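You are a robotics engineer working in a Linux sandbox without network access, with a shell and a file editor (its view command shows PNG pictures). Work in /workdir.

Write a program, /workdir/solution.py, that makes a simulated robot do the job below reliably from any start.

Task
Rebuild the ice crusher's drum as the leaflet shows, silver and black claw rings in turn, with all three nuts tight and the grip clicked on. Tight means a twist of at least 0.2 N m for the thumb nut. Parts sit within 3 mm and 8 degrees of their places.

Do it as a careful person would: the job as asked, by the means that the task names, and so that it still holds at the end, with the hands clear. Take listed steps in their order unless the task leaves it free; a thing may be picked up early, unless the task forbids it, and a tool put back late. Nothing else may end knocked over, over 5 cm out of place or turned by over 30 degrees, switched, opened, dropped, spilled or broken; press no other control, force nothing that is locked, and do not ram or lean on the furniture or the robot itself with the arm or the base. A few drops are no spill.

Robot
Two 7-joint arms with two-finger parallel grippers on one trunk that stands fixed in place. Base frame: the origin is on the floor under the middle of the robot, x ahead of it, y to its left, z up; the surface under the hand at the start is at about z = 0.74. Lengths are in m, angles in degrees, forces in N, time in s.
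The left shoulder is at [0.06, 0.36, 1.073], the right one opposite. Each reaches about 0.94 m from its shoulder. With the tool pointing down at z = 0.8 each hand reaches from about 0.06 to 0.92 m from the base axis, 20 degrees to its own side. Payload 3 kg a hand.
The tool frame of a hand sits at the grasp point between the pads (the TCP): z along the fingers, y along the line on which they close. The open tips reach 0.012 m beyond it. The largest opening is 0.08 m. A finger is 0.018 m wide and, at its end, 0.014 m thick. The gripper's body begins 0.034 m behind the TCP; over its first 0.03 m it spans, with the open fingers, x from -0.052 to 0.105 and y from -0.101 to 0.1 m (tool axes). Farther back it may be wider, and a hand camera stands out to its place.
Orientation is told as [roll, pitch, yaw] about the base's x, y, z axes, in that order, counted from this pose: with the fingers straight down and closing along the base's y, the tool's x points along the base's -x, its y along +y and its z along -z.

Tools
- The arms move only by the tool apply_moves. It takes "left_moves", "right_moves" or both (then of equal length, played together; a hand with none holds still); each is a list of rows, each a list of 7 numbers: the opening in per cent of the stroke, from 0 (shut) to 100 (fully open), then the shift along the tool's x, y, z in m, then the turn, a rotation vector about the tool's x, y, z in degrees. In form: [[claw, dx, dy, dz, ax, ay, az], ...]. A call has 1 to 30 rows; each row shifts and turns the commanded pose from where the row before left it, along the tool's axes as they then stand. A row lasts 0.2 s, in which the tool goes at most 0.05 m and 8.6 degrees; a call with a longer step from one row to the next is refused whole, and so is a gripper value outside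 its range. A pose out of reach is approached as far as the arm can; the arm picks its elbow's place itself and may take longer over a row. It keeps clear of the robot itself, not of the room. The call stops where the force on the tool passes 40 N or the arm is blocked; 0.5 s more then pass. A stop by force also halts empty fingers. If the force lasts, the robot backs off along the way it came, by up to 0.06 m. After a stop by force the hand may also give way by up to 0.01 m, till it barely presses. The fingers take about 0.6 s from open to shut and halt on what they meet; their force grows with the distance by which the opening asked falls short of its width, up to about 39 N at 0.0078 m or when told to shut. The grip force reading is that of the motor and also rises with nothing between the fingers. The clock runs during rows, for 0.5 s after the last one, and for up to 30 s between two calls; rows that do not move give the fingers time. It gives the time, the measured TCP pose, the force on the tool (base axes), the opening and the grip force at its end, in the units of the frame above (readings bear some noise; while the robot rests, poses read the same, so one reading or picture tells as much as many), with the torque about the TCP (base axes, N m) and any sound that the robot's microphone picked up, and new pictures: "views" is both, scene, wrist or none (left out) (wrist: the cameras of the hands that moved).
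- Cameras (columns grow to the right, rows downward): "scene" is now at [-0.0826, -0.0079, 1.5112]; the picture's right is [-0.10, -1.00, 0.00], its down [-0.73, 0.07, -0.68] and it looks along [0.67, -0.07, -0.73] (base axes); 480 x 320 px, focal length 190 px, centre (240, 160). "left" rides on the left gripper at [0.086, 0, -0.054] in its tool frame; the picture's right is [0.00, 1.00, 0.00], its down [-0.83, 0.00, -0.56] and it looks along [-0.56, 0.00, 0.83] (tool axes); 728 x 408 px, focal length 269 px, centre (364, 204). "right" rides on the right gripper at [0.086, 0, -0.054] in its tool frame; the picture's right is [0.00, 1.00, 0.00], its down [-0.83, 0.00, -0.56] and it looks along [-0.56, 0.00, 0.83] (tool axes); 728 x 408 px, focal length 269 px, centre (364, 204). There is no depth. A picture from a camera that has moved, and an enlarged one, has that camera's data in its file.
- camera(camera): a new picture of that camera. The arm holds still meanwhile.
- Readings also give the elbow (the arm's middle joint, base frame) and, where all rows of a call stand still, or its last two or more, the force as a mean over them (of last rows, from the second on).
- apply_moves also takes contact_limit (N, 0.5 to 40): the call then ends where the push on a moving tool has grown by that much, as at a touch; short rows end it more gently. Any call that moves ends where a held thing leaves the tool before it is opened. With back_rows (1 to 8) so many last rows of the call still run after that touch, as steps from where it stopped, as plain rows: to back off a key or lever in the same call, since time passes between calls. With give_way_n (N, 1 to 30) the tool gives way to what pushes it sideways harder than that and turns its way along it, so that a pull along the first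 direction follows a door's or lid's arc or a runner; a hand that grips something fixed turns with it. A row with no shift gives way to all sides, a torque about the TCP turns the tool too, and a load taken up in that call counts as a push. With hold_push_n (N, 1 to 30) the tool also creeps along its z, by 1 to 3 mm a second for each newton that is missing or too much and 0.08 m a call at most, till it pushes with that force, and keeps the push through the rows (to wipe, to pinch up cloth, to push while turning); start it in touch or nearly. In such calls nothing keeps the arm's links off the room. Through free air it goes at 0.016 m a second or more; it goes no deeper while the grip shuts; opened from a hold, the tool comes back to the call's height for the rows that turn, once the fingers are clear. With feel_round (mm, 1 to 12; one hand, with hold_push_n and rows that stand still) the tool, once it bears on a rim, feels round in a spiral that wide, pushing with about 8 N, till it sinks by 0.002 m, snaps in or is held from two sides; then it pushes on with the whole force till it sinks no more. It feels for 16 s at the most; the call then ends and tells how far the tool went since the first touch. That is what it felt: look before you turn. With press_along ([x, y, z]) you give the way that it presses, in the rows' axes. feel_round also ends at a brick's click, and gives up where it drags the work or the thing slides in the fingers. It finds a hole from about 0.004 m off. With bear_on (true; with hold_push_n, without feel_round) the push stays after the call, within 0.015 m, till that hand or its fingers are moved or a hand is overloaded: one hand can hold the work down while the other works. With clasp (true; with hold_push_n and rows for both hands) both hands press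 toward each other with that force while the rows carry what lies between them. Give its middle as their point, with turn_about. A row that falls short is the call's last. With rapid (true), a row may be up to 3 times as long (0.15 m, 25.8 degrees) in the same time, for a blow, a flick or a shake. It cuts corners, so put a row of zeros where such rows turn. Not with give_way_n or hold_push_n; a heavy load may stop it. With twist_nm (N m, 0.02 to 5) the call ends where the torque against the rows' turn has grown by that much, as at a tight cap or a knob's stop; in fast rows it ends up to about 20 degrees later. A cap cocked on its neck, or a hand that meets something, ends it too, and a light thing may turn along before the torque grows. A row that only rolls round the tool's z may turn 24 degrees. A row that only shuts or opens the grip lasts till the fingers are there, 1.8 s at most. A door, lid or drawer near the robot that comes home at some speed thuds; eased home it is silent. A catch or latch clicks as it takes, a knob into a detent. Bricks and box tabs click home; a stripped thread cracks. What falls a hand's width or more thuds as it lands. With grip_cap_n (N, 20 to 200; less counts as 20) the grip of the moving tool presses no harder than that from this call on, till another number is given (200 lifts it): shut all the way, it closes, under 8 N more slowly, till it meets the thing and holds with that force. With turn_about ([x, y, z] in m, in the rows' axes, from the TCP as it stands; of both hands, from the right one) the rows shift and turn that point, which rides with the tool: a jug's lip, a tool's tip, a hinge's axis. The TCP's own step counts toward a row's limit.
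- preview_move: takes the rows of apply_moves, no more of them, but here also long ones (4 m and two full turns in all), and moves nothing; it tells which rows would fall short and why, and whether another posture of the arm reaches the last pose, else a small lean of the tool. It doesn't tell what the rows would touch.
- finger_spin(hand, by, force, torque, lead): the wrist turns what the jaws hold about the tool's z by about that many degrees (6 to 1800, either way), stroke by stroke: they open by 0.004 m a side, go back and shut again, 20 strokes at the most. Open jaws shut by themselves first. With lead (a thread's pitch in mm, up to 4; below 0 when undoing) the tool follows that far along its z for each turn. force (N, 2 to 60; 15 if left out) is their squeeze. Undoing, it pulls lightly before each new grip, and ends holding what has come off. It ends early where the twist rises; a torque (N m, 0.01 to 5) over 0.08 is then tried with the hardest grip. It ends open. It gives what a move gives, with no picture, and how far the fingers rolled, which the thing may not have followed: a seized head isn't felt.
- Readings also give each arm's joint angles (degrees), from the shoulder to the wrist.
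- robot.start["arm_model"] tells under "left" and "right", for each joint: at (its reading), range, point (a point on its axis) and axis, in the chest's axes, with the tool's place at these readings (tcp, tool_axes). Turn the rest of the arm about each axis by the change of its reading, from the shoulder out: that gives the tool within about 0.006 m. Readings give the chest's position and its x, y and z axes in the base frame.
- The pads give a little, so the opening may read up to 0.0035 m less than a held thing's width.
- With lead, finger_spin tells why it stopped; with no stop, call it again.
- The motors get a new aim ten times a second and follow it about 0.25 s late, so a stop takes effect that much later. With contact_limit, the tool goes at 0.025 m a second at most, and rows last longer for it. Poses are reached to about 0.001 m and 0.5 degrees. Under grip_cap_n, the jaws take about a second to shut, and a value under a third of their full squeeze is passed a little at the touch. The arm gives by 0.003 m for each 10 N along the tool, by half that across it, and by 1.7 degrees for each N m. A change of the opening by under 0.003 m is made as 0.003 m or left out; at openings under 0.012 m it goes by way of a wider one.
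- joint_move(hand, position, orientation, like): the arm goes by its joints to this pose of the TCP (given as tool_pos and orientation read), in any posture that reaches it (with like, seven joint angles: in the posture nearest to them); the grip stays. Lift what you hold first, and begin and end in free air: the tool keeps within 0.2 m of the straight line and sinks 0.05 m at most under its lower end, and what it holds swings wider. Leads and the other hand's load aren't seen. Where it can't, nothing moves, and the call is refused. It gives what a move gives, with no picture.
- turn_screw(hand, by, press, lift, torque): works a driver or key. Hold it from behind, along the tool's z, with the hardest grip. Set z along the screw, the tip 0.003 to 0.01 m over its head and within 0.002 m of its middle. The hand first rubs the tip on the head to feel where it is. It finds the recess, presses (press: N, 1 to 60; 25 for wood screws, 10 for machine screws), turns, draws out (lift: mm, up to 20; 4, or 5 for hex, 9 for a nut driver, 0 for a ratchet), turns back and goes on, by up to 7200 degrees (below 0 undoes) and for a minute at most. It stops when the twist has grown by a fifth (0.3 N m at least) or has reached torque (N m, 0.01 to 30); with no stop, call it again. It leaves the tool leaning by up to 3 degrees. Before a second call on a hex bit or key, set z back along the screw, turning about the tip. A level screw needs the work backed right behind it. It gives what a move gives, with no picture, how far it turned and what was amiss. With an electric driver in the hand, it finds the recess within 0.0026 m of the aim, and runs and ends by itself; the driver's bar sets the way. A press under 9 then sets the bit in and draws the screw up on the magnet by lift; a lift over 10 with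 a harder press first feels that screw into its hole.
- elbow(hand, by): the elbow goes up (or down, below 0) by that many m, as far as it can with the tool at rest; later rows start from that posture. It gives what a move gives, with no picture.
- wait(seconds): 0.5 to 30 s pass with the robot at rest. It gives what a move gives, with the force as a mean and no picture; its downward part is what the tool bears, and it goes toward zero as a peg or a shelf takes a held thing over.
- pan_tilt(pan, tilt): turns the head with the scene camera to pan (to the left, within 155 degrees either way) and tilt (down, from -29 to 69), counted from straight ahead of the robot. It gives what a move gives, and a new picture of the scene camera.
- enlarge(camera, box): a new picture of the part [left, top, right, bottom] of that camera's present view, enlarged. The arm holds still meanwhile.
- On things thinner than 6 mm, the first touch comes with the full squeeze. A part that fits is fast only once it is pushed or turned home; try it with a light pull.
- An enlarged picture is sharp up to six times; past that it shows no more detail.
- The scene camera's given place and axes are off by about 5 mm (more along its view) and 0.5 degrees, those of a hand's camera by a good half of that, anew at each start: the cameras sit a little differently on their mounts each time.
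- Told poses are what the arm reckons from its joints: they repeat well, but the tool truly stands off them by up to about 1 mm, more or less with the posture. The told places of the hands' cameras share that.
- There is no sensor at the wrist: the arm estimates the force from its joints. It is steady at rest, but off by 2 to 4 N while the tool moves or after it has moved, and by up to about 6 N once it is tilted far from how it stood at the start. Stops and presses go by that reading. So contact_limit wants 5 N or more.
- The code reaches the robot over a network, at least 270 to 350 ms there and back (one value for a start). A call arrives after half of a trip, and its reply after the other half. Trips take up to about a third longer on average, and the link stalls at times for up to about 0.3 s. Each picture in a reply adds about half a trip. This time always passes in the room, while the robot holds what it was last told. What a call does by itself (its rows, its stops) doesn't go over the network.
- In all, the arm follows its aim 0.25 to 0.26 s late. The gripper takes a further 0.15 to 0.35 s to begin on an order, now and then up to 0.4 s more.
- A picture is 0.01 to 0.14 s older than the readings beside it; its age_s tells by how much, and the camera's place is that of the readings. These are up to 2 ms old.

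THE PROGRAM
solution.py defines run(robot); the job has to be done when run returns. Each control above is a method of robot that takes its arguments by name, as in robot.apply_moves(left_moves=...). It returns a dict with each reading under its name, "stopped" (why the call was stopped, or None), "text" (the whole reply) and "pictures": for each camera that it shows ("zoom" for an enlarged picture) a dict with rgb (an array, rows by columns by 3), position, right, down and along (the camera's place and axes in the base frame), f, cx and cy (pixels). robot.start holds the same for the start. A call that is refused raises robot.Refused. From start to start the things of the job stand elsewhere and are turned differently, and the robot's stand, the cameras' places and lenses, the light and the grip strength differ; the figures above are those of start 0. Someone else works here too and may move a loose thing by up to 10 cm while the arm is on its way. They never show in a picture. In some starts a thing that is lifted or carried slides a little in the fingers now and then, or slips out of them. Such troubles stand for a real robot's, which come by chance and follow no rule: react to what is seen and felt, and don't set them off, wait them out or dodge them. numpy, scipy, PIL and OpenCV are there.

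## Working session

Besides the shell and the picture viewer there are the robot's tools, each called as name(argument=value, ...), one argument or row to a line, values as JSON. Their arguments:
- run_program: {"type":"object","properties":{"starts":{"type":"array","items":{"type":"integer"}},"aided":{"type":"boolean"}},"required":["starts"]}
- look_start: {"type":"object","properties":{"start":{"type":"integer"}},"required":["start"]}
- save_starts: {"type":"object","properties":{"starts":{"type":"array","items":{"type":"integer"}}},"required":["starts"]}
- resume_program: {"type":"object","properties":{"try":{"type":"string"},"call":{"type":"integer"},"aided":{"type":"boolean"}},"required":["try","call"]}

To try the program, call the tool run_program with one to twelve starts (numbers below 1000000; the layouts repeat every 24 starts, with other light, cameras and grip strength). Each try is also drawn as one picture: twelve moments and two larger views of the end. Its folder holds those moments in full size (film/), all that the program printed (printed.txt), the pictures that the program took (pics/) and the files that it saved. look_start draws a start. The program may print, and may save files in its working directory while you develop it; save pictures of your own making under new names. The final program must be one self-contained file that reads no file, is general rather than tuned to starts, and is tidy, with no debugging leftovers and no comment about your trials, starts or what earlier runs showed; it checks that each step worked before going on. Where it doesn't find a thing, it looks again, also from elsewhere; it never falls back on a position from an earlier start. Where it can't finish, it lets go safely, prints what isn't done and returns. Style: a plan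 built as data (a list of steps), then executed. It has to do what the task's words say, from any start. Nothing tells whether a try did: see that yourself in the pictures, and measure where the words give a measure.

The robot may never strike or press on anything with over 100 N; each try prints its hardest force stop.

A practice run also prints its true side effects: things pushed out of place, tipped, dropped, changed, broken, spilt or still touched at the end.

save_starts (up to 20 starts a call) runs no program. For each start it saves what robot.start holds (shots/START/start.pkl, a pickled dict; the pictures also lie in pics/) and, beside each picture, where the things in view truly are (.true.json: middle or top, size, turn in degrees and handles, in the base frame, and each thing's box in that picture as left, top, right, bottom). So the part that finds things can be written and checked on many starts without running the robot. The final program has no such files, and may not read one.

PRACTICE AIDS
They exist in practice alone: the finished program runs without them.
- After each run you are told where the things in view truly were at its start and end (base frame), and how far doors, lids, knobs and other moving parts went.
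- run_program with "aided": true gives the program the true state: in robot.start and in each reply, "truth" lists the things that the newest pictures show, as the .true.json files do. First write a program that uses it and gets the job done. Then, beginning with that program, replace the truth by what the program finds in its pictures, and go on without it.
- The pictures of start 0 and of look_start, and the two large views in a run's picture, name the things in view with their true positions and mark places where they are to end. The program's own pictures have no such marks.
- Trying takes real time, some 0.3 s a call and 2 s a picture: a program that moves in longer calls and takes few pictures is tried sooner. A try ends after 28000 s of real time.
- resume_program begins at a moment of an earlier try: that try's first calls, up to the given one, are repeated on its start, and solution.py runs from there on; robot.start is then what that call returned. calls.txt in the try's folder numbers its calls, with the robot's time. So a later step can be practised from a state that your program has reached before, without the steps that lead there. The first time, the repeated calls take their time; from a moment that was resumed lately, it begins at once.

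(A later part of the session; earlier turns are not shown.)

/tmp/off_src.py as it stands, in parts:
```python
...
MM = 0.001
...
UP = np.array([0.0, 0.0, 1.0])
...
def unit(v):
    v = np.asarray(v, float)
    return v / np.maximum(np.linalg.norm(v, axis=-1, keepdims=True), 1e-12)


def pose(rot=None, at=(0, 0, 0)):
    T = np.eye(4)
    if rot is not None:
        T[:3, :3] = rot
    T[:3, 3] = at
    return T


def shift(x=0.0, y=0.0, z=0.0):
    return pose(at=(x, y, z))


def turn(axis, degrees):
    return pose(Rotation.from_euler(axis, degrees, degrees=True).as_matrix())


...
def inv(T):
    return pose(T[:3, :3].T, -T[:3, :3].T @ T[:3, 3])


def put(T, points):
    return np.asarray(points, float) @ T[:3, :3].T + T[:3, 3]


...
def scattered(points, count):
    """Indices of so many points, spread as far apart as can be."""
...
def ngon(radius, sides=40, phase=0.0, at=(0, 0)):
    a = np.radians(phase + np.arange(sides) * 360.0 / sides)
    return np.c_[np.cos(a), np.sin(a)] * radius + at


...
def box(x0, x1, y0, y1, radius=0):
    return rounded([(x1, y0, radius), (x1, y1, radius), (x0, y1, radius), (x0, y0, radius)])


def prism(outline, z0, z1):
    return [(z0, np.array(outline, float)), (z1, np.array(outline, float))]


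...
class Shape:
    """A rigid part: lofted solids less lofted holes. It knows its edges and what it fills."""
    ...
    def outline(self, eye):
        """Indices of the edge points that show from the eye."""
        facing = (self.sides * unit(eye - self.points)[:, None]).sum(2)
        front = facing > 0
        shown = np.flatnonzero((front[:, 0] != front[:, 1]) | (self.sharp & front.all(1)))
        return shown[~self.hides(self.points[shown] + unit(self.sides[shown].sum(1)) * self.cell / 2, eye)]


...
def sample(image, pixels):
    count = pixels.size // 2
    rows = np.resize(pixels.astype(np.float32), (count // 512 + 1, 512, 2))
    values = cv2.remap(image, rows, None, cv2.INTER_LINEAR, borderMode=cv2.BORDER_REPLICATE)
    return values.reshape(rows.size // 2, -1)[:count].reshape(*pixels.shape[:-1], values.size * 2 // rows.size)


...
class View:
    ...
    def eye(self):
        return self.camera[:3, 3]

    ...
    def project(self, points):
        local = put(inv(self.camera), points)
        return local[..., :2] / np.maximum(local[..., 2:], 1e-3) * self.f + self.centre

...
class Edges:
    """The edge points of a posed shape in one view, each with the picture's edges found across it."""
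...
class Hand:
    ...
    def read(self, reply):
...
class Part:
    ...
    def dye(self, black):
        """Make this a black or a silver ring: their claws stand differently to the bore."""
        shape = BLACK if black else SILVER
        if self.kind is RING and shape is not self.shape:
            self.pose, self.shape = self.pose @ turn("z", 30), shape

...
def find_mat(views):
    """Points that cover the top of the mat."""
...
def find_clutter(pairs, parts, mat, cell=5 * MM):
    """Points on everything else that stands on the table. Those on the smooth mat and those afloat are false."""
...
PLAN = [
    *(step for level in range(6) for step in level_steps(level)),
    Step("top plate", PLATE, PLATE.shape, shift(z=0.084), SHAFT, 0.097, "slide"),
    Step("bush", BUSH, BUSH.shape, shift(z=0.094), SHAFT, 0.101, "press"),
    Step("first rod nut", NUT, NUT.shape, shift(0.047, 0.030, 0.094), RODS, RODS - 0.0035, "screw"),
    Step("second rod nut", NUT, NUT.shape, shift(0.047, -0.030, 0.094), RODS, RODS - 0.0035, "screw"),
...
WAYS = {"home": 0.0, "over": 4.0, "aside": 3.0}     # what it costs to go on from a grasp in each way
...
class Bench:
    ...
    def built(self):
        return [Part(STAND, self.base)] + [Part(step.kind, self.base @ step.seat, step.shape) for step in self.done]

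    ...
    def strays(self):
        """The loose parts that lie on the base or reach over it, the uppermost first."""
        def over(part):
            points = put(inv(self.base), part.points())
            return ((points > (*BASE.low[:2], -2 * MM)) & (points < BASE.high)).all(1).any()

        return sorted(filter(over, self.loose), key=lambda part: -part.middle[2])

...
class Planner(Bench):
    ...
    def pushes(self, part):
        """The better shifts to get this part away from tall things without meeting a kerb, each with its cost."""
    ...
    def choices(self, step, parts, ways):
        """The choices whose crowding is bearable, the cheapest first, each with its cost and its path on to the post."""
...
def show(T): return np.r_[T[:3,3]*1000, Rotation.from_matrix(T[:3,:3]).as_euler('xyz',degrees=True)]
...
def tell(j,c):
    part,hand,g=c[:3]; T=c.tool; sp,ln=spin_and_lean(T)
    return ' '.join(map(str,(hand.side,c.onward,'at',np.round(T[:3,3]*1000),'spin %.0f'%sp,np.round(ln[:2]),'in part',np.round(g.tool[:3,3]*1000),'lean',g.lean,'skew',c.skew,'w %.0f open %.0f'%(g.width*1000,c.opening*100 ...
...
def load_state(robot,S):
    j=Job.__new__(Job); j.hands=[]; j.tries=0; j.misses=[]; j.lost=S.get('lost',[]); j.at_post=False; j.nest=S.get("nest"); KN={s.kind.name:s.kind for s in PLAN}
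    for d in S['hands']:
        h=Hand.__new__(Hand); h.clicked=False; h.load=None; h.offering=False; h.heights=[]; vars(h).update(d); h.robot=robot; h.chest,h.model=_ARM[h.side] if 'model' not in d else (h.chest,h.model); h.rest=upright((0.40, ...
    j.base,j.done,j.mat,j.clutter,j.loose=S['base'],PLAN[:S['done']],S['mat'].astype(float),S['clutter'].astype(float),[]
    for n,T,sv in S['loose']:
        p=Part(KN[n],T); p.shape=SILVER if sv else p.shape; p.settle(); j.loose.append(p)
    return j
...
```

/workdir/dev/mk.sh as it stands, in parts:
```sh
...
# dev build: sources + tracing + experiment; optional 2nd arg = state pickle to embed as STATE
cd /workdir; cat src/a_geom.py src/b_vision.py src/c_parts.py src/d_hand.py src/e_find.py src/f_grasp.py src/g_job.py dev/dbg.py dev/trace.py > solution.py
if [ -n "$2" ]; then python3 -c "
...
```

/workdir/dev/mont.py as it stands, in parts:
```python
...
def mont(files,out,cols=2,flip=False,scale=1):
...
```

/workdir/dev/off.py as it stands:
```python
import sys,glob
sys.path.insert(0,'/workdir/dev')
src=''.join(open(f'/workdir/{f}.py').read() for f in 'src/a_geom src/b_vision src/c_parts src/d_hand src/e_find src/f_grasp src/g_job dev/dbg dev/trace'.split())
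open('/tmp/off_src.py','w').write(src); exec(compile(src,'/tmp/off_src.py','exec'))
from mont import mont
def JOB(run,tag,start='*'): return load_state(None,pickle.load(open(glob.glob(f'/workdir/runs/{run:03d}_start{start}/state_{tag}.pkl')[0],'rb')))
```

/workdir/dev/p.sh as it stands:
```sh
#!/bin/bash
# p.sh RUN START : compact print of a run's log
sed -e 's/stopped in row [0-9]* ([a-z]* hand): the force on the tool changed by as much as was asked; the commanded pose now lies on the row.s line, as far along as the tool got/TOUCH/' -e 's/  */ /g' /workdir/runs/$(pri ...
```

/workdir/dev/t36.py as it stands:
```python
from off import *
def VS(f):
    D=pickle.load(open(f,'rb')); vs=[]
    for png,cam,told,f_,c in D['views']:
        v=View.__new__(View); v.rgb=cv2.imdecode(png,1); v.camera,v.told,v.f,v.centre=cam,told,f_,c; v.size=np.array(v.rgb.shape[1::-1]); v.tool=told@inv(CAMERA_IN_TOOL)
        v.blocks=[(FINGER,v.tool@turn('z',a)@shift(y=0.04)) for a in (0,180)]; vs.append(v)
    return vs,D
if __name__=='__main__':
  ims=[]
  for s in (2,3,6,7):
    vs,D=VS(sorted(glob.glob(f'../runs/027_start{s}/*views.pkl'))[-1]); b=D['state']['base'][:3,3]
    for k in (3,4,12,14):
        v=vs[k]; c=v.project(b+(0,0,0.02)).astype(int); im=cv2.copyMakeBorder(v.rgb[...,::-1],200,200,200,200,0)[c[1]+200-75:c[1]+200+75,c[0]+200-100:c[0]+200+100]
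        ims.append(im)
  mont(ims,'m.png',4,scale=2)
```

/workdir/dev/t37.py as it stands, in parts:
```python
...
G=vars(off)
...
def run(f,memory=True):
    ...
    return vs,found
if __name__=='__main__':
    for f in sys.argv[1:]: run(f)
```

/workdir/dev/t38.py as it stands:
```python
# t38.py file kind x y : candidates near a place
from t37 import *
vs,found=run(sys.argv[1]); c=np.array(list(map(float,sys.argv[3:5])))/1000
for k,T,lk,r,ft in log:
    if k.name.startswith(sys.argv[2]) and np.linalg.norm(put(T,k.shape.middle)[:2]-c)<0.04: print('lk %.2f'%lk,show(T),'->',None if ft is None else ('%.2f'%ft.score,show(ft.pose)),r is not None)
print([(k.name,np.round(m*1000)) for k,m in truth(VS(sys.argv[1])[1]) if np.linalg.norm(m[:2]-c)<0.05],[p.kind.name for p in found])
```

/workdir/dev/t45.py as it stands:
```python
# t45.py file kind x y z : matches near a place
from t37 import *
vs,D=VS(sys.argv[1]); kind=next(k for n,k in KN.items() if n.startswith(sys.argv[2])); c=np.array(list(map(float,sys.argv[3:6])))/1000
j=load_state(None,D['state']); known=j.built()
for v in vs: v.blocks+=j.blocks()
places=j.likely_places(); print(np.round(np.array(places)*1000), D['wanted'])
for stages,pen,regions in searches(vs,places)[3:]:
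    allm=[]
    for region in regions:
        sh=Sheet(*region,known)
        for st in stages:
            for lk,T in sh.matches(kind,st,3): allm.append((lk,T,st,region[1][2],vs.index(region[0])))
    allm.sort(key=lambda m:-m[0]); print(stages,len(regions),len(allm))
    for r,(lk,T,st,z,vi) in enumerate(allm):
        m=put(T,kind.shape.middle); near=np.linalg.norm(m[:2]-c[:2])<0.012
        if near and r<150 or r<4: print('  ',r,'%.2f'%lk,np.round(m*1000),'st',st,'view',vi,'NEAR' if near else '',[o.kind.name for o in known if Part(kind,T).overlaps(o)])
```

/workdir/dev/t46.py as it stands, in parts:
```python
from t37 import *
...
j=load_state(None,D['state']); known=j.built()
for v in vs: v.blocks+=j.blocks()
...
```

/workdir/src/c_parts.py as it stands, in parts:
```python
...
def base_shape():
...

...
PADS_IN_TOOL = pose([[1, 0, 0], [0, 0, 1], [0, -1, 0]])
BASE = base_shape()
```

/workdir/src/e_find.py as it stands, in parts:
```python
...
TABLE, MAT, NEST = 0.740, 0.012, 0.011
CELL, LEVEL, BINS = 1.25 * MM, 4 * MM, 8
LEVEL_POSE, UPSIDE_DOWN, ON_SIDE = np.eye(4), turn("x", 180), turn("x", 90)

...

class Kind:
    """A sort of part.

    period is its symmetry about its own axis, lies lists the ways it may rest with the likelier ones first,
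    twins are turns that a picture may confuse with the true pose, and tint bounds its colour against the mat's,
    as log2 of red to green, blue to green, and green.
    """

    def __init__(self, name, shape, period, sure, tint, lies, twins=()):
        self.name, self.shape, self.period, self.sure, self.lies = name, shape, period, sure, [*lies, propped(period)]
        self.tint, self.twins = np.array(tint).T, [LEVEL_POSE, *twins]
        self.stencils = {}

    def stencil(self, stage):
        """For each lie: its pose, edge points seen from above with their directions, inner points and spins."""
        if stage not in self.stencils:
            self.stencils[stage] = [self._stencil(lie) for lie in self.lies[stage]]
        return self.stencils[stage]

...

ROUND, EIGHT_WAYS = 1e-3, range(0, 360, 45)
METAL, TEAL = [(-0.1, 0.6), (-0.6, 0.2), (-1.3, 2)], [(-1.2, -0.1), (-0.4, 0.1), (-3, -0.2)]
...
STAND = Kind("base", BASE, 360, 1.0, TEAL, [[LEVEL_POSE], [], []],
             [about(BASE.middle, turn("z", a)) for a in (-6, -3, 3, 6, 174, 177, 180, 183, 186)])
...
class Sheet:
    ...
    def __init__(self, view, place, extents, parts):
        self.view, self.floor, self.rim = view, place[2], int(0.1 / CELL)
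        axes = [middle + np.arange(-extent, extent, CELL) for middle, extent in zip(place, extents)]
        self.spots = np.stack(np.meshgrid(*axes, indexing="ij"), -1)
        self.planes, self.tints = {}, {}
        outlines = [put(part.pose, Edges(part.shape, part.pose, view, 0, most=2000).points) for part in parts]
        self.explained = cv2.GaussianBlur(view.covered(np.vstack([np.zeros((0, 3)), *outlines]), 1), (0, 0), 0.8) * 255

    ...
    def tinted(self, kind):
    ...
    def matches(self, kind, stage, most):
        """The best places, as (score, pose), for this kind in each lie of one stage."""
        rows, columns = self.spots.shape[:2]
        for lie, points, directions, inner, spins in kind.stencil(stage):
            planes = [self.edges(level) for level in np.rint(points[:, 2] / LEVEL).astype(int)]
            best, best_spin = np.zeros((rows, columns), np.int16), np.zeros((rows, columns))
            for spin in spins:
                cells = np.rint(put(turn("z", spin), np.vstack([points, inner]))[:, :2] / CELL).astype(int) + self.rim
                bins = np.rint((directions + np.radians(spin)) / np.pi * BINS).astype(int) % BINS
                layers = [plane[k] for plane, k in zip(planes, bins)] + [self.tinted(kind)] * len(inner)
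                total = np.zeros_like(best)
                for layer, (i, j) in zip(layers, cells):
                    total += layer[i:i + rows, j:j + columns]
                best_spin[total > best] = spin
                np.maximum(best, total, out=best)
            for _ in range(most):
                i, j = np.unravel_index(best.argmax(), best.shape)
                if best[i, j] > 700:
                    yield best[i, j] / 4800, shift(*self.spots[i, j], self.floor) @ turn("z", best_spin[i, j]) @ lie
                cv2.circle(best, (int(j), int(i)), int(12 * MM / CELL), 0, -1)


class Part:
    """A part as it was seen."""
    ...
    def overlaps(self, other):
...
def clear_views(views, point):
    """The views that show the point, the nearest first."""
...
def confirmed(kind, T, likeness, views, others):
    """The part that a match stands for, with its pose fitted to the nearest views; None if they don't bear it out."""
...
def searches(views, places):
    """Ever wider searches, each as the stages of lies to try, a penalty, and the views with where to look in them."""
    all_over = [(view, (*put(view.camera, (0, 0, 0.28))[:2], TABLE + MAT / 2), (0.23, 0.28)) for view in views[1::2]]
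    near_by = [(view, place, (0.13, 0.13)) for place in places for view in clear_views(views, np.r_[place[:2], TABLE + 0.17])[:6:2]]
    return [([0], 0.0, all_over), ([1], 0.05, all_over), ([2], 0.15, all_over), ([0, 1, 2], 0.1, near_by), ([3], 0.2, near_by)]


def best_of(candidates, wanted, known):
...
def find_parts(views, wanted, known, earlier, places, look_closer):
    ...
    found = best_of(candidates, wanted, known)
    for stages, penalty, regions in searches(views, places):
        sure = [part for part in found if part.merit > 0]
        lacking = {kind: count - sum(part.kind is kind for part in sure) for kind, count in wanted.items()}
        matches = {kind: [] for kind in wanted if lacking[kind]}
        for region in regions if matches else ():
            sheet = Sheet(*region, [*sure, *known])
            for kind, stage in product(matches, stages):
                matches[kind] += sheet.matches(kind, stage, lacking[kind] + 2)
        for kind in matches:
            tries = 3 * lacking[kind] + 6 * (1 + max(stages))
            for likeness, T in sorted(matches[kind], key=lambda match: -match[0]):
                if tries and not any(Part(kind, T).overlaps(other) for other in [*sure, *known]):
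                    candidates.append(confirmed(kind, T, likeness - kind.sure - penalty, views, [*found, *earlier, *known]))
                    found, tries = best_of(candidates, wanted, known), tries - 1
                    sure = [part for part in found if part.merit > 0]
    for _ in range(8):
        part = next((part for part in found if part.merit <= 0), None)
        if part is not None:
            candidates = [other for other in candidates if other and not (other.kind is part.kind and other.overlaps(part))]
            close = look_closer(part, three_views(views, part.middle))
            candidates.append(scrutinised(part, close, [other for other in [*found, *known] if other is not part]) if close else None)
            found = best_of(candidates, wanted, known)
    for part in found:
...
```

View /workdir/dev/m.png

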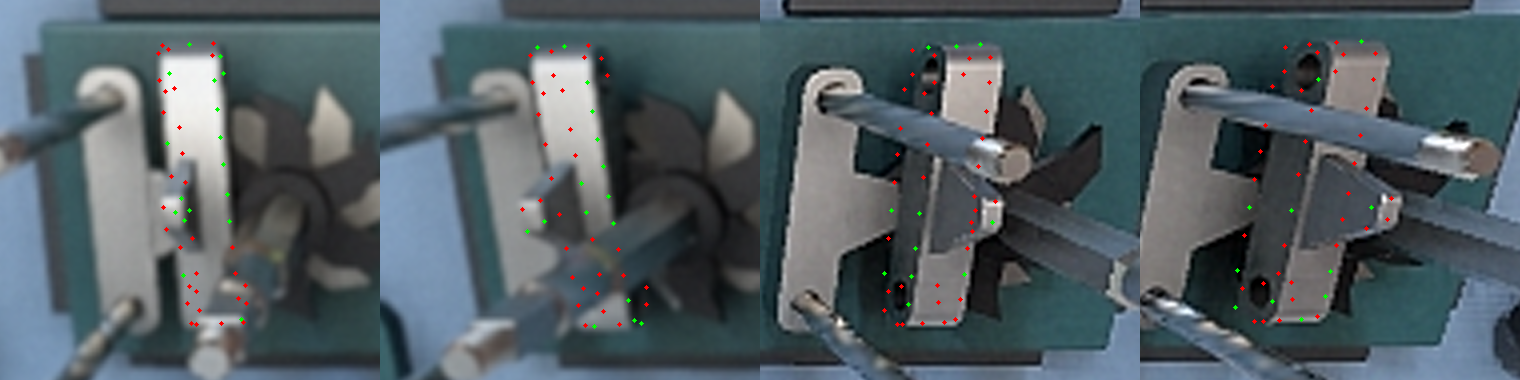

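```bash
cd /workdir && python3 - <<'E'
p='src/e_find.py'; s=open(p).read()
a=s.index("    def stencil(self, stage):"); b=s.index("ROUND, EIGHT_WAYS")
s=s[:a]+'''    @lru_cache(maxsize=None)
    def stencils(self, stage):
        return [Stencil(self.shape, lie, self.period) for lie in self.lies[stage]]


'''+s[b:]
s=s.replace("        self.stencils = {}\n","")
s=s.replace('''class Kind:
    """A sort of part.
''','''class Stencil:
    """A shape in one lie on a level plane: its pose, some inner points, and the spins that make a difference."""

    def __init__(self, shape, lie, period):
        T = shift(*-put(lie, shape.middle)) @ lie
        self.shape, self.pose = shape, shift(z=-put(T, shape.points)[:, 2].min()) @ T
        inner, period = put(self.pose, shape.bulk), period if abs(lie[2, 2]) > 0.999 else 360
        inner = inner[inner[:, 2] < 25 * MM]
        self.inner = inner[np.linspace(0, len(inner) - 1, 14).astype(int)[1:-1]]
        self.reach = np.linalg.norm(put(self.pose, shape.points)[:, :2], axis=1).max()
        self.spins = np.linspace(0, period, int(np.ceil(np.radians(period) * self.reach / (2.6 * MM))), endpoint=False)

    @lru_cache(maxsize=None)
    def edges(self, side):
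        """Edge points that show from one of the SIDES, and their directions."""
        index = self.shape.outline(put(inv(self.pose), 10 * SIDES[side]))
        points, tangents = put(self.pose, self.shape.points[index]), self.shape.tangents[index] @ self.pose[:3, :3].T
        keep = (np.abs(tangents[:, 2]) < 0.8) & (points[:, 2] < 70 * MM)
        points, directions = points[keep], np.arctan2(tangents[keep, 1], tangents[keep, 0])
        chosen = scattered(np.c_[points / self.reach, np.cos(2 * directions), np.sin(2 * directions)], 48)
        return points[chosen], directions[chosen]


class Kind:
    """A sort of part.
''')
s=s.replace("LEVEL_POSE, UPSIDE_DOWN, ON_SIDE =","SIDES = unit(np.c_[np.vstack([(0.001, 0.0013), ngon(0.45, 8, 20)]), np.ones(9)])\nLEVEL_POSE, UPSIDE_DOWN, ON_SIDE =")
s=s.replace('''        self.planes, self.tints = {}, {}
''','''        self.planes, self.tints, self.side = {}, {}, view.eye - place if max(extents) < 0.2 else UP
''')
a=s.index("        for lie, points, directions, inner, spins in"); b=s.index("                total = np.zeros_like(best)")
s=s[:a]+'''        for stencil in kind.stencils(stage):
            best, best_spin = np.zeros((rows, columns), np.int16), np.zeros((rows, columns))
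            for spin in stencil.spins:
                points, directions = stencil.edges((put(turn("z", spin), SIDES) @ self.side).argmax())
                cells = np.rint(put(turn("z", spin), np.vstack([points, stencil.inner]))[:, :2] / CELL).astype(int) + self.rim
                bins = np.rint((directions + np.radians(spin)) / np.pi * BINS).astype(int) % BINS
                layers = [self.edges(level)[k] for level, k in zip(np.rint(points[:, 2] / LEVEL).astype(int), bins)]
                layers += [self.tinted(kind)] * len(stencil.inner)
'''+s[b:]
s=s.replace('turn("z", best_spin[i, j]) @ lie','turn("z", best_spin[i, j]) @ stencil.pose')
open(p,'w').write(s)
E
cd dev; time python3 t45.py ../runs/028_start5/d030_views.pkl comb 700 45 804 2>&1 | tail -22; python3 t45.py ../runs/028_start6/d210_views.pkl nut 727 -58 865 2>&1 | head -18
```

```text
 [690.  19. 765.]] {'comb': 5, 'ring': 4, 'top plate': 1, 'bush': 1, 'nut': 3, 'crank': 1, 'grip': 1}
[0, 1, 2] 15 495
   0 0.67 [659.  51. 771.] st 2 view 4  ['base']
   1 0.64 [657.  53. 785.] st 2 view 4  []
   2 0.63 [657.  61. 807.] st 2 view 4  []
   3 0.62 [659.  50. 769.] st 2 view 4  ['base']
   39 0.51 [709.  39. 769.] st 2 view 4 NEAR ['base']
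   45 0.39 [701.  36. 806.] st 1 view 4 NEAR []
   55 0.33 [707.  52. 784.] st 1 view 13 NEAR ['ring']
   56 0.32 [702.  35. 795.] st 0 view 4 NEAR []
   84 0.30 [701.  36. 806.] st 1 view 4 NEAR []
   115 0.28 [705.  52. 765.] st 1 view 4 NEAR ['base']
   123 0.28 [707.  47. 770.] st 1 view 12 NEAR ['base']
   144 0.27 [707.  38. 779.] st 1 view 4 NEAR []
[3] 15 3195
   0 0.74 [657.  72. 771.] st 3 view 4  []
   1 0.73 [657.  72. 770.] st 3 view 4  []
   2 0.73 [657.  57. 771.] st 3 view 4  []
   3 0.73 [657.  67. 768.] st 3 view 4  []
   86 0.64 [699.  39. 797.] st 3 view 4 NEAR []
   109 0.63 [700.  36. 784.] st 3 view 4 NEAR []
   149 0.62 [700.  36. 782.] st 3 view 4 NEAR []
[[709. -42. 752.]
 [709. -42. 766.]
 [709. -42. 860.]
 [709. -42. 868.]
 [680. -80. 750.]
 [680. -80. 765.]] {'nut': 2, 'crank': 1, 'grip': 1}
[0, 1, 2] 16 204
   0 0.60 [728. -55. 871.] st 1 view 12 NEAR []
   1 0.60 [728. -55. 866.] st 0 view 12 NEAR []
   2 0.59 [724. -60. 879.] st 1 view 12 NEAR []
   3 0.56 [766.  28. 778.] st 1 view 14  []
   4 0.52 [724. -58. 874.] st 0 view 12 NEAR []
   6 0.49 [725. -59. 881.] st 1 view 12 NEAR []
   8 0.48 [729. -58. 873.] st 1 view 12 NEAR []
   32 0.39 [724. -58. 874.] st 1 view 12 NEAR []
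   38 0.38 [720. -62. 882.] st 1 view 12 NEAR []
   57 0.35 [721. -54. 873.] st 2 view 12 NEAR []
   74 0.32 [719. -54. 881.] st 2 view 12 NEAR []
real	0m50.554s
user	0m50.560s
sys	0m0.156s
```

```bash
cd /workdir/dev; sed -i 's/^lie,pts,dirs,inner,spins=.*/st=kind.stencils(2)[1]; lie,inner=st.pose,st.inner/; s/sp=heading(S\[:3,0\]); R=turn(.z.,sp)/sp=heading(S[:3,0]); R=turn("z",sp); pts,dirs=st.edges((put(R,SIDES)@sh.side).argmax())/; s/0\.784/0.7853/g' t47.py; python3 t47.py | cut -c1-260; python3 t46.py ../runs/028_start5/d030_views.pkl comb 700 45 804 2
```

```text
[4, 6, 13]
90 0.43 [ 701.7    38.17  793.02 -129.15   85.68  -35.73] [701.  46. 804.] 92.7248545391513 ['0.19', '0.49', '0.48']
270 0.51 [700.54  52.56 793.13  50.63  87.71 -36.25] [701.  46. 805.] 88.5481098326753 ['0.34', '0.56', '0.74']
[701.17  45.39 785.31   1.77  -1.45 -86.9 ]
4 0.3385416666666667 0.0 [3, 13, 2, 2, 39, 16, 16, 0, 0, 16, 16, 16, 14, 16, 14, 0, 16, 3, 13, 5, 5, 16, 16, 16, 38, 16, 16, 0, 14, 16, 0, 16, 16, 16, 14, 3, 13, 0, 0, 0, 11, 0, 11, 39, 39, 16, 4, 4] [17, -23, 69, 37, 0, 56, 0, 55, -29, 98, 32, -41, 22, 53, 13
5 0.3020833333333333 -0.125  [61, 3, -50, 3, 45, -11, 0, 20, 0, 0, 133, 27, 66, -33, -4, 7, 82, 120, 31, 45, -5, 116, 41, 0, -8, 56, 3, 77, 11, -7, 0, 11, 0, 8, 77, 111, 36, 11, 5, 36, 97, 4, 54, -7, 42, 18, 48, 70]
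12 0.260625 -0.041666666666666664  [105, -6, -60, -43, -59, 130, 7, -25, -7, 107, 128, -1, 0, -58, -70, 0, -47, 105, 54, -11, 100, 13, 113, 31, 57, 81, 0, 58, 43, 15, -52, 53, -31, 117, -1, 133, -18, 0, 24, 41, 75, 4, 1, 27, 112, 0, 107, -101]
13 0.35 -0.041666666666666664  [103, -20, 22, -24, -29, 84, 39, 45, 0, 93, 112, 80, 59, -73, -91, 0, -7, 133, 31, -8, 108, 0, 104, 116, 51, 54, 0, 107, 29, 18, -43, 66, -32, 20, -20, 130, -24, 31, 36, 58, 51, 42, 0, 71, 105, 0, 98, -45]
4 [ 641.  101. 1079.] (np.float64(0.4141666666666667), [704.0, 46.0, 807.0])
5 [ 640.  171. 1079.] (np.float64(0.24520833333333333), [705.0, 41.0, 801.0])
12 [ 637. -102. 1079.] (np.float64(0.4791666666666667), [700.0, 46.0, 807.0])
6 [ 640.  241. 1079.] (np.float64(0.21875), [690.0, 43.0, 801.0])
13 [ 637. -172. 1079.] (np.float64(0.42895833333333333), [700.0, 45.0, 807.0])
```

View /workdir/dev/m.png

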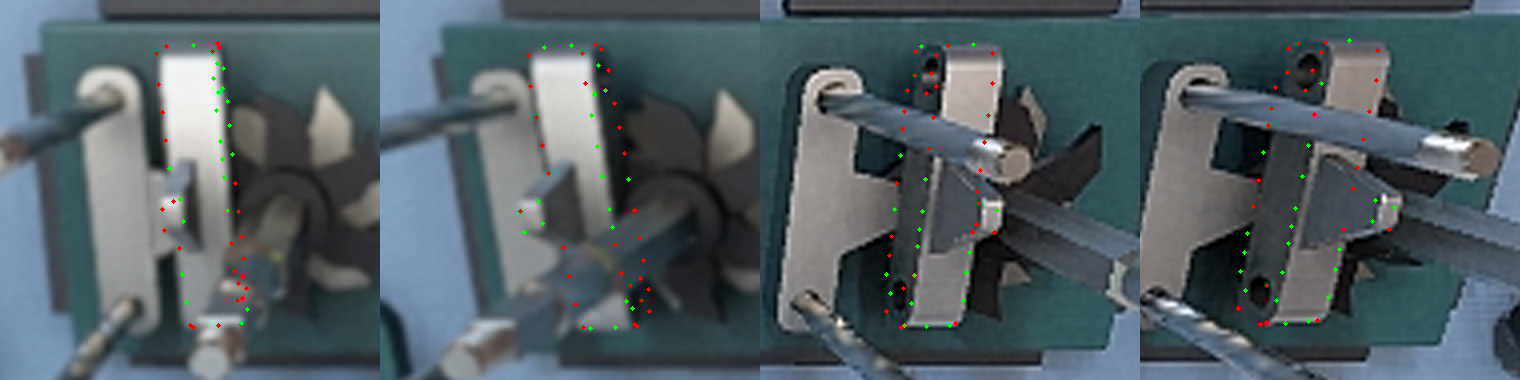

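```bash
cd /workdir/dev; cat > t48.py <<'E'
from t37 import *
ims=[]
for f,vis in (('../runs/028_start5/d030_views.pkl',(4,12)),):
    vs,D=VS(f); j=load_state(None,D['state'])
    for vi in vis:
        xs=np.arange(-80,95,0.25); ys=np.arange(75,-75,-0.25)
        P=np.stack(np.meshgrid(xs,ys,[-8.0]),-1)[:,:,0]*MM
        im=sample(vs[vi].rgb,vs[vi].project(put(j.base,P)))[...,::-1].copy()
        for x in range(-80,95,10): cv2.line(im,((x+80)*4,0),((x+80)*4,600),(0,255,255) if x else (0,0,255),1)
        for y in range(-70,75,10): cv2.line(im,(0,(75-y)*4),(700,(75-y)*4),(0,255,255) if y else (0,0,255),1)
        ims.append(im)
mont(ims,'m.png',2,scale=1)
E
python3 t48.py
```

```text
(no output)
```

View /workdir/dev/m.png

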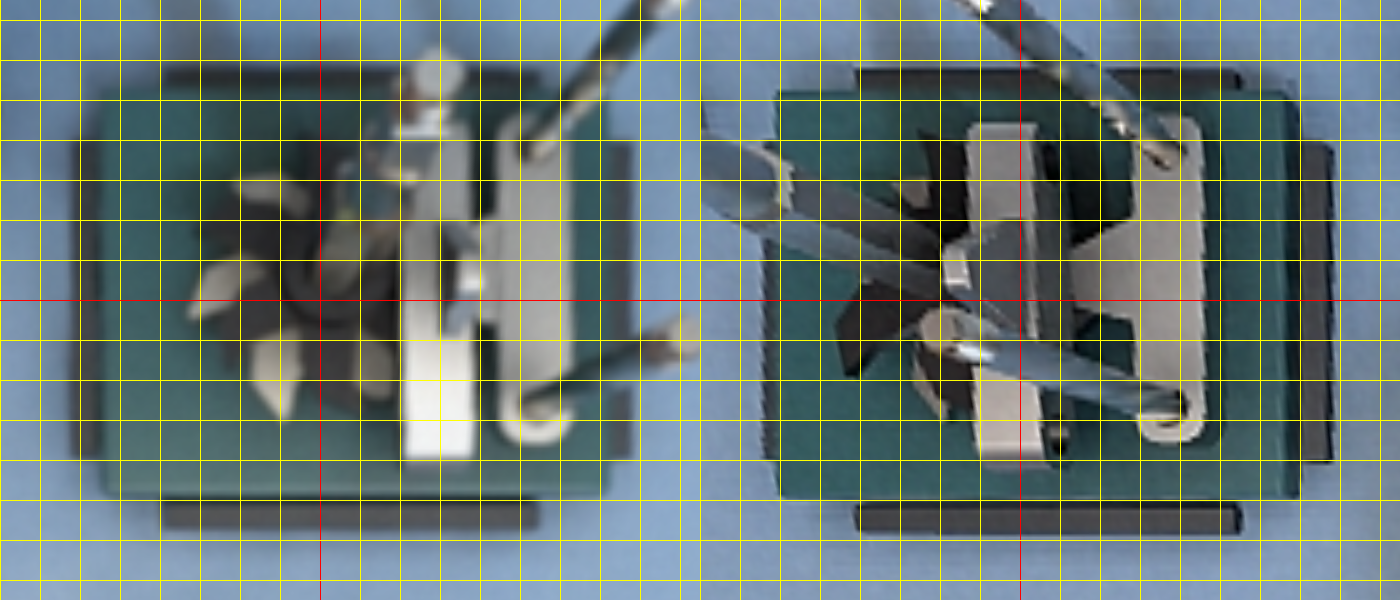

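```bash
cd /workdir && python3 - <<'E'
p='src/c_parts.py'; s=open(p).read()
s=s.replace("BASE = base_shape()\n","""BASE = base_shape()
CLEATS = Shape([prism(box(*sides), -14, -8) for sides in (
    (-40, 55, 51, 57), (-40, 55, -57, -51), (-62, -56, -40, 40), (71.5, 77.5, -40, 40))], cell=1.0)
""")
open(p,'w').write(s)
p='src/e_find.py'; s=open(p).read()
s=s.replace("""        outlines = [put(part.pose, Edges(part.shape, part.pose, view, 0, most=2000).points) for part in parts]
""","""        things = [(part.shape, part.pose) for part in parts] + [(CLEATS, part.pose) for part in parts if part.kind is STAND]
        outlines = [put(T, Edges(shape, T, view, 0, most=2000).points) for shape, T in things]
""")
s=s.replace("""            tries = 3 * lacking[kind] + 6 * (1 + max(stages))
            for likeness, T in sorted(matches[kind], key=lambda match: -match[0]):
                if tries and not any(Part(kind, T).overlaps(other) for other in [*sure, *known]):
                    candidates.append(confirmed(kind, T, likeness - kind.sure - penalty, views, [*found, *earlier, *known]))
                    found, tries = best_of(candidates, wanted, known), tries - 1
""","""            tried = []
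            for likeness, T in sorted(matches[kind], key=lambda match: -match[0]):
                match = Part(kind, T)
                if sum(part.kind is kind for part in sure) == wanted[kind] or len(tried) == 3 * lacking[kind] + 8 * (1 + max(stages)):
                    break
                fresh = sum(np.linalg.norm(match.middle - place) < 0.02 for place in tried) < 3
                if fresh and not any(map(match.overlaps, [*sure, *known])):
                    tried.append(match.middle)
                    candidates.append(confirmed(kind, T, likeness - kind.sure - penalty, views, [*found, *earlier, *known]))
                    found = best_of(candidates, wanted, known)
""")
s=s.replace("sheet.matches(kind, stage, lacking[kind] + 2)","sheet.matches(kind, stage, lacking[kind] + 2 + len(stages))")
s=s.replace("near_by = [(view, place, (0.13, 0.13)) for place in places for view in clear_views(views, np.r_[place[:2], TABLE + 0.17])[:6:2]]",
"near_by = [(view, place, [0.07 if place[2] > TABLE + 0.03 else 0.13] * 2) for place in places\n               for view in clear_views(views, np.r_[place[:2], TABLE + 0.17])[:6:2]]")
open(p,'w').write(s)
E
cd dev; time python3 t38.py ../runs/028_start5/d030_views.pkl comb 700 45 2>&1 | tail -22 & python3 t38.py ../runs/028_start6/d210_views.pkl nut 720 -60 2>&1 | tail -18; wait
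```

```text
    doubt nut [726. -56. 867.] score 0.61 merit -0.30
028_start6/d210_views.pkl 36s 4 of 4 
lk -0.90 [730.08 -54.47 865.07  25.     0.   -70.  ] -> ('0.59', array([726.41, -56.25, 860.89,  -0.11,   0.02, -75.31])) True
lk -0.90 [727.7  -55.34 859.76   0.     0.     0.  ] -> ('0.60', array([726.38, -56.31, 860.88,  -0.01,   0.1 ,  -7.33])) True
lk -0.91 [ 725.22  -62.54  873.07   25.      0.   -150.  ] -> ('0.61', array([ 726.37,  -56.3 ,  860.94,    0.02,   -0.11, -161.69])) True
lk -1.11 [748.31 -44.89 779.46  90.     0.   110.  ] -> ('0.38', array([741.99, -39.22, 773.93,  95.49,   0.81, 109.05])) False
lk -0.98 [729.81 -54.57 864.47  22.     0.   -70.  ] -> ('0.58', array([726.37, -56.32, 860.91,  -0.11,  -0.02, -81.22])) True
lk -0.99 [725.77 -56.04 875.34 160.     0.   110.  ] -> ('0.59', array([ 726.39,  -56.29,  872.85, -179.89,    0.02,  103.22])) True
lk -1.03 [ 725.07  -62.29  872.47   22.      0.   -150.  ] -> ('0.60', array([ 726.34,  -56.32,  860.94,    0.11,   -0.13, -148.27])) True
lk -1.22 [748.31 -44.89 779.65  91.    -0.   110.  ] -> ('0.29', array([746.07, -36.13, 765.35,  90.11,  -0.46, 108.53])) False
lk -1.28 [744.43 -74.09 884.69 114.     0.   -90.  ] -> ('0.24', array([746.76, -69.45, 882.77, 115.36,  -0.19, -91.  ])) False
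lk -1.32 [733.39 -77.84 880.03  68.     0.    90.  ] -> ('0.12', array([741.25, -76.16, 885.27,  59.21,   1.14,  92.18])) False
[('ring', array([709., -35., 801.])), ('comb', array([708., -70., 815.])), ('ring', array([709., -35., 787.])), ('comb', array([709., -71., 801.])), ('ring', array([709., -34., 829.])), ('comb', array([710., -71., 787.])), ('ring', array([709., -34., 815.])), ('comb', array([708., -70., 829.])), ('ring', array([709., -34., 773.])), ('comb', array([709., -71., 773.])), ('ring', array([709., -34., 843.])), ('comb', array([708., -70., 843.])), ('top plate', array([708., -52., 855.])), ('bush', array([708., -34., 861.])), ('nut', array([727., -58., 865.]))] ['nut', 'nut', 'crank', 'grip']
    doubt comb [701.  46. 805.] score 0.59 merit -0.23
028_start5/d030_views.pkl 101s 16 of 16 
    ok  comb [701.  46. 805.] tilt 90 score 0.55 merit 0.13 
lk -0.80 [707.63  34.2  773.   -91.91  90.     0.  ] -> ('0.47', array([709.34,  44.24, 758.88,  -3.55,  89.75, -92.72])) True
lk -0.82 [699.63  52.92 795.64  88.09  90.     0.  ] -> ('0.59', array([700.52,  53.43, 793.67, 159.56,  89.79,  71.44])) True
lk -0.73 [ 676.67   46.81  803.91  -91.     -2.03 -174.54] -> ('0.33', array([684.36,  49.08, 806.04,  89.71,   0.71,   4.28])) False
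lk -0.75 [ 677.92   44.31  789.91  -91.     -2.03 -174.54] -> ('0.31', array([ 673.67,   38.21,  793.76,  -89.79,   -2.18, -173.9 ])) False
lk -0.75 [ 674.17   51.81  825.91  -91.     -2.03 -174.54] -> ('0.28', array([ 672.16,   36.38,  823.44,   89.83,   -0.39, -171.19])) False
lk -0.76 [687.77  32.34 801.62  91.08 -21.94 176.6 ] -> ('0.22', array([684.64,  34.43, 814.45,  90.02, -22.53, 177.25])) False
lk -0.77 [688.5   30.48 788.25  91.08 -21.94 171.86] -> ('0.25', array([688.12,  32.06, 782.9 ,  89.85, -20.88, 174.98])) False
[('comb', array([700.,  45., 804.])), ('ring', array([708.,  65., 787.])), ('ring', array([708.,  65., 773.])), ('comb', array([708.,  29., 773.]))] ['bush', 'comb', 'nut', 'top plate', 'nut', 'comb', 'nut', 'comb', 'comb', 'ring', 'crank', 'ring', 'ring', 'ring', 'grip', 'comb']
real	1m42.642s
user	1m42.645s
sys	0m0.264s
```

```bash
cd /workdir/dev; ls ../runs/028_start*/d*_views.pkl | wc -l; (ls ../runs/028_start*/d*_views.pkl | awk 'NR%2==1' | xargs -n 100 python3 t37.py > /tmp/reg1.txt 2>&1 &) ; ls ../runs/028_start2/state_* ../runs/028_start5/state_* ../runs/028_start6/state_* ../runs/028_start7/state_* | sed 's/.*start//' | tr '\n' ' '; for s in 2 7; do ./p.sh 28 $s 200 | grep -v "inhand\|base 0\|check\|inspect" | tail -22; done
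```

```text
127
2/state_00.pkl 2/state_01.pkl 2/state_02.pkl 2/state_02_t1.pkl 2/state_03.pkl 2/state_03_t1.pkl 2/state_04.pkl 2/state_05.pkl 2/state_06.pkl 2/state_06_t1.pkl 2/state_06_t2.pkl 2/state_07.pkl 2/state_08.pkl 2/state_08_t1.pkl 2/state_09.pkl 2/state_09_t1.pkl 2/state_10.pkl 2/state_11.pkl 2/state_12.pkl 2/state_13.pkl 2/state_14.pkl 2/state_14_t1.pkl 2/state_15.pkl 2/state_16.pkl 2/state_16_t1.pkl 2/state_16_t2.pkl 2/state_16_t3.pkl 2/state_16_t4.pkl 2/state_16_t5.pkl 2/state_16_t6.pkl 2/state_16_t7.pkl 5/state_00.pkl 5/state_01.pkl 5/state_02.pkl 5/state_03.pkl 5/state_03_t1.pkl 5/state_03_t2.pkl 5/state_03_t3.pkl 5/state_03_t4.pkl 5/state_03_t5.pkl 5/state_03_t6.pkl 5/state_03_t7.pkl 6/state_00.pkl 6/state_00_t1.pkl 6/state_01.pkl 6/state_01_t1.pkl 6/state_01_t2.pkl 6/state_02.pkl 6/state_02_t1.pkl 6/state_03.pkl 6/state_03_t1.pkl 6/state_04.pkl 6/state_04_t1.pkl 6/state_05.pkl 6/state_06.pkl 6/state_07.pkl 6/state_08.pkl 6/state_08_t1.pkl 6/state_09.pkl 6/state_10.pkl 6/state_11.pkl 6/state_11_t1.pkl 6/state_12.pkl 6/state_12_t1.pkl 6/state_13.pkl 6/state_13_t1.pkl 6/state_13_t2.pkl 6/state_13_t3.pkl 6/state_14.pkl 6/state_14_t1.pkl 6/state_14_t2.pkl 6/state_15.pkl 6/state_15_t1.pkl 6/state_15_t2.pkl 6/state_15_t3.pkl 6/state_15_t4.pkl 6/state_15_t5.pkl 6/state_15_t6.pkl 6/state_15_t7.pkl 7/state_00.pkl 7/state_01.pkl 7/state_01_t1.pkl 7/state_02.pkl 7/state_02_t1.pkl 7/state_03.pkl 7/state_03_t1.pkl 7/state_03_t2.pkl 7/state_03_t3.pkl 7/state_03_t4.pkl 7/state_03_t5.pkl 7/state_03_t6.pkl 7/state_03_t7.pkl cv2.error: OpenCV(4.12.0) /io/opencv/modules/imgproc/src/imgwarp.cpp:1713: error: (-215:Assertion failed) dst.cols < SHRT_MAX && dst.rows < SHRT_MAX && src.cols < SHRT_MAX && src.rows < SHRT_MAX in fu


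crank: OpenCV(4.12.0) /io/opencv/modules/imgproc/src/imgwarp.cpp:1713: error: (-215:Assertion failed) dst.cols < SHRT_MAX && dst.rows < SHRT_MAX && src.cols < SHRT_MAX && src.rows < SHRT_MAX in functi

Traceback (most recent call last):
 File "solution.py", line 1080, in find_clutter
 see_through = sum(view.within(view.project(points)) & on_blue(view, view.project(points)) for view, _ in pairs)
 File "solution.py", line 1080, in <genexpr>
 see_through = sum(view.within(view.project(points)) & on_blue(view, view.project(points)) for view, _ in pairs)
 ~~~~~~~^^^^^^^^^^^^^^^^^^^^^^^^^^^^
 File "solution.py", line 1029, in on_blue
 return (np.abs(sample(view.colours, pixels)) < (0.13, 0.13, 0.9)).all(-1)
 ~~~~~~^^^^^^^^^^^^^^^^^^^^^^
 File "solution.py", line 226, in sample
 values = cv2.remap(image, flat, None, cv2.INTER_LINEAR, borderMode=cv2.BORDER_REPLICATE)
cv2.error: OpenCV(4.12.0) /io/opencv/modules/imgproc/src/imgwarp.cpp:1713: error: (-215:Assertion failed) dst.cols < SHRT_MAX && dst.rows < SHRT_MAX && src.cols < SHRT_MAX && src.rows < SHRT_MAX in fu


crank: OpenCV(4.12.0) /io/opencv/modules/imgproc/src/imgwarp.cpp:1713: error: (-215:Assertion failed) dst.cols < SHRT_MAX && dst.rows < SHRT_MAX && src.cols < SHRT_MAX && src.rows < SHRT_MAX in functi

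STOPPED crank failed 8 times
comb 2: there is no way to take the comb
survey 774s [759.6 -84.91 764.59 0. 0. -89.88] 16 of 16 dark [-2.1 -1.9 -0.5 -0.4]
774s comb 2: NO CHOICE
774s comb 2: NO CHOICE
comb 2: there is no way to take the comb
survey 849s [759.6 -84.91 764.59 0. 0. -89.88] 16 of 16 dark [-2.2 -1.9 -0.5 -0.3]
849s comb 2: NO CHOICE
849s comb 2: NO CHOICE
comb 2: there is no way to take the comb
survey 924s [759.6 -84.91 764.59 0. 0. -89.88] 16 of 16 dark [-2.2 -1.9 -0.5 -0.3]
924s comb 2: NO CHOICE
924s comb 2: NO CHOICE
comb 2: there is no way to take the comb
survey 1000s [759.6 -84.91 764.59 0. 0. -89.88] 16 of 16 dark [-2.2 -1.9 -0.5 -0.4]
1000s comb 2: NO CHOICE
1000s comb 2: NO CHOICE
comb 2: there is no way to take the comb
survey 1075s [759.6 -84.91 764.59 0. 0. -89.88] 16 of 16 dark [-2.2 -2. -0.4 -0.3]
1075s comb 2: NO CHOICE
1075s comb 2: NO CHOICE
comb 2: there is no way to take the comb
STOPPED comb 2 failed 8 times
```

```bash
cd /workdir/dev; cat > t49.py <<'E'
# planner on a saved survey: t49.py views.pkl
from t37 import *
def plan(f):
    vs,found=run(f); D=VS(f)[1]; j=load_state(None,D['state']); j.loose=found; step=PLAN[len(j.done)]
    for p in found: p.dye(p.darkest<-1.6)
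    j.mat=find_mat(vs); j.clutter=find_clutter([pr for k in range(0,16,4) for pr in zip(vs[k:k+4],vs[k+1:k+4])],found+j.built(),j.mat)
    pickle.dump(G['_state'](j),open('/tmp/st_%s.pkl'%f.split('start')[1].replace('/','_')[:-4],'wb')); return j,step
def report(j,step):
    parts=[p for p in j.loose if p.shape is step.shape]; parts=[min(parts,key=lambda p:np.linalg.norm((p.middle-j.base[:3,3])[:2]))]
    print(step.name,show(inv(j.base)@parts[0].pose),'strays',len(j.strays()))
    for ways in (WAYS,None):
        t=time.time()
        for cost,c,path in islice(j.choices(step,parts,ways),3): print('  %.1f'%cost,tell(j,c))
        print('  -- %.0fs'%(time.time()-t))
if __name__=='__main__':
  for f in sys.argv[1:]:
    if 'views' in f and '/tmp' not in f: j,step=plan(f)
    else: j=load_state(None,pickle.load(open(f,'rb'))); step=PLAN[len(j.done)]
    report(j,step)
E
ls ../runs/028_start2/d*_views.pkl | tail -24 | head -3; python3 t49.py ../runs/028_start5/d030_views.pkl ../runs/028_start6/d210_views.pkl ../runs/028_start7/state_03_t7.pkl
```

```text
../runs/028_start2/d175_views.pkl
../runs/028_start2/d178_views.pkl
../runs/028_start2/d183_views.pkl
    doubt comb [701.  46. 805.] score 0.59 merit -0.23
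028_start5/d030_views.pkl 109s 16 of 16 
    ok  comb [701.  46. 805.] tilt 90 score 0.55 merit 0.13 
comb 2 [ 12.47  -8.09  28.02 151.49  89.76 153.14] strays 1
  8.8 left over at [665.  46. 800.] spin -13 [ -3. -15.] in part [ -7. -36.   7.] lean 90 skew -15 w 14 open 31 crowd 1.3 
  8.9 left over at [664.  46. 803.] spin -13 [ -3. -15.] in part [-10. -37.   7.] lean 90 skew -15 w 14 open 31 crowd 1.3 
  9.1 right over at [665.  46. 800.] spin -13 [ -3. -15.] in part [ -7. -36.   7.] lean 90 skew -15 w 14 open 31 crowd 1.3 
  -- 3s
  14.6 left shove at [723. 106. 805.] spin -140 [-25.  24.] in part [-11.  24. -52.] lean 0 skew 0 w 80 open 80 crowd 0.0 [-28. -11.   0.]
  16.9 left shove at [717. 100. 809.] spin -130 [-30.  17.] in part [-15.  18. -46.] lean 0 skew 0 w 80 open 80 crowd 0.0 [-28. -11.   0.]
  -- 8s
    doubt nut [726. -56. 867.] score 0.61 merit -0.30
028_start6/d210_views.pkl 40s 4 of 4 
second rod nut [24.92 17.49 95.13 -0.09  0.28 89.58] strays 1
  0.7 right home at [727. -56. 876.] spin 105 [-0.  0.] in part [ 0.  0. 16.] lean 0 skew 0 w 27 open 39 crowd 0.4 
  0.7 right home at [727. -56. 876.] spin 120 [-0.  0.] in part [ 0.  0. 16.] lean 0 skew 0 w 27 open 39 crowd 0.4 
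  0.8 right home at [727. -56. 876.] spin 135 [-0.  0.] in part [ 0.  0. 16.] lean 0 skew 0 w 27 open 39 crowd 0.4 
  -- 0s
  9.1 right shove at [758. -42. 875.] spin 120 [0. 0.] in part [31. 14. 14.] lean 0 skew 0 w 0 open 0 crowd 0.0 [-28. -11.   0.]
  9.1 right shove at [736.  -1. 875.] spin 20 [0. 0.] in part [10. 55. 14.] lean 0 skew 0 w 80 open 80 crowd 0.0 [-28. -11.   0.]
  9.1 right shove at [758. -44. 875.] spin 110 [0. 0.] in part [31. 13. 14.] lean 0 skew 0 w 0 open 0 crowd 0.0 [-28. -11.   0.]
  -- 16s
comb 2 [   5.71   45.21    6.3    29.74   -1.72 -162.25] strays 1
  -- 16s
  -- 2s
```

```bash
cd /workdir/dev; cat > t50.py <<'E'
from t49 import *
j=load_state(None,pickle.load(open('../runs/028_start7/state_03_t7.pkl','rb'))); step=PLAN[len(j.done)]
part=j.strays()[0]
print([(round(c,1),np.round(p*1000)) for c,p in j.pushes(part)])
j.pushes=lambda part:[(0,p) for p in np.vstack([ngon(0.03,16),ngon(0.015,16)])@np.eye(2,3)]
seen=set(); t=time.time()
for cost,c,path in j.choices(step,[part],None):
    k=tuple(np.round(c.push*1000))
    if k not in seen: seen.add(k); print('%.1f'%cost,tell(j,c))
    if time.time()-t>200: break
E
python3 t50.py; cat /tmp/reg1.txt | cut -c1-200
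```

```text
[(np.float64(12.4), array([60.,  0.,  0.])), (np.float64(11.5), array([55., 23.,  0.])), (np.float64(10.3), array([42., 42.,  0.])), (np.float64(9.3), array([23., 55.,  0.])), (np.float64(8.4), array([ 0., 60.,  0.])), (np.float64(10.7), array([ -0., -60.,   0.])), (np.float64(11.4), array([ 23., -55.,   0.])), (np.float64(12.2), array([ 42., -42.,   0.])), (np.float64(12.6), array([ 55., -23.,   0.])), (np.float64(11.5), array([30.,  0.,  0.])), (np.float64(11.0), array([28., 11.,  0.])), (np.float64(10.2), array([21., 21.,  0.])), (np.float64(9.6), array([11., 28.,  0.])), (np.float64(9.4), array([ 0., 30.,  0.])), (np.float64(15.1), array([-11.,  28.,   0.])), (np.float64(11.5), array([ -0., -30.,   0.])), (np.float64(11.5), array([ 11., -28.,   0.])), (np.float64(11.7), array([ 21., -21.,   0.])), (np.float64(11.6), array([ 28., -11.,   0.]))]
4.2 left shove at [858. -71. 809.] spin -130 [-31. -26.] in part [  4. -30.  61.] lean 0 skew 0 w 80 open 80 crowd 0.3 [ -6. -14.   0.]
5.5 left shove at [842. -56. 775.] spin -130 [-24. -18.] in part [ 22. -38.  26.] lean 0 skew 0 w 0 open 0 crowd 0.0 [-11. -11.   0.]
5.6 right shove at [ 797. -172.  776.] spin 140 [15. 13.] in part [-75.  32. -10.] lean 0 skew 0 w 80 open 80 crowd 0.7 [-6. 14.  0.]
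9.6 left shove at [842. -75. 810.] spin -130 [-42. -16.] in part [  5. -16.  53.] lean 0 skew 0 w 80 open 80 crowd 1.6 [ -0. -15.   0.]
```

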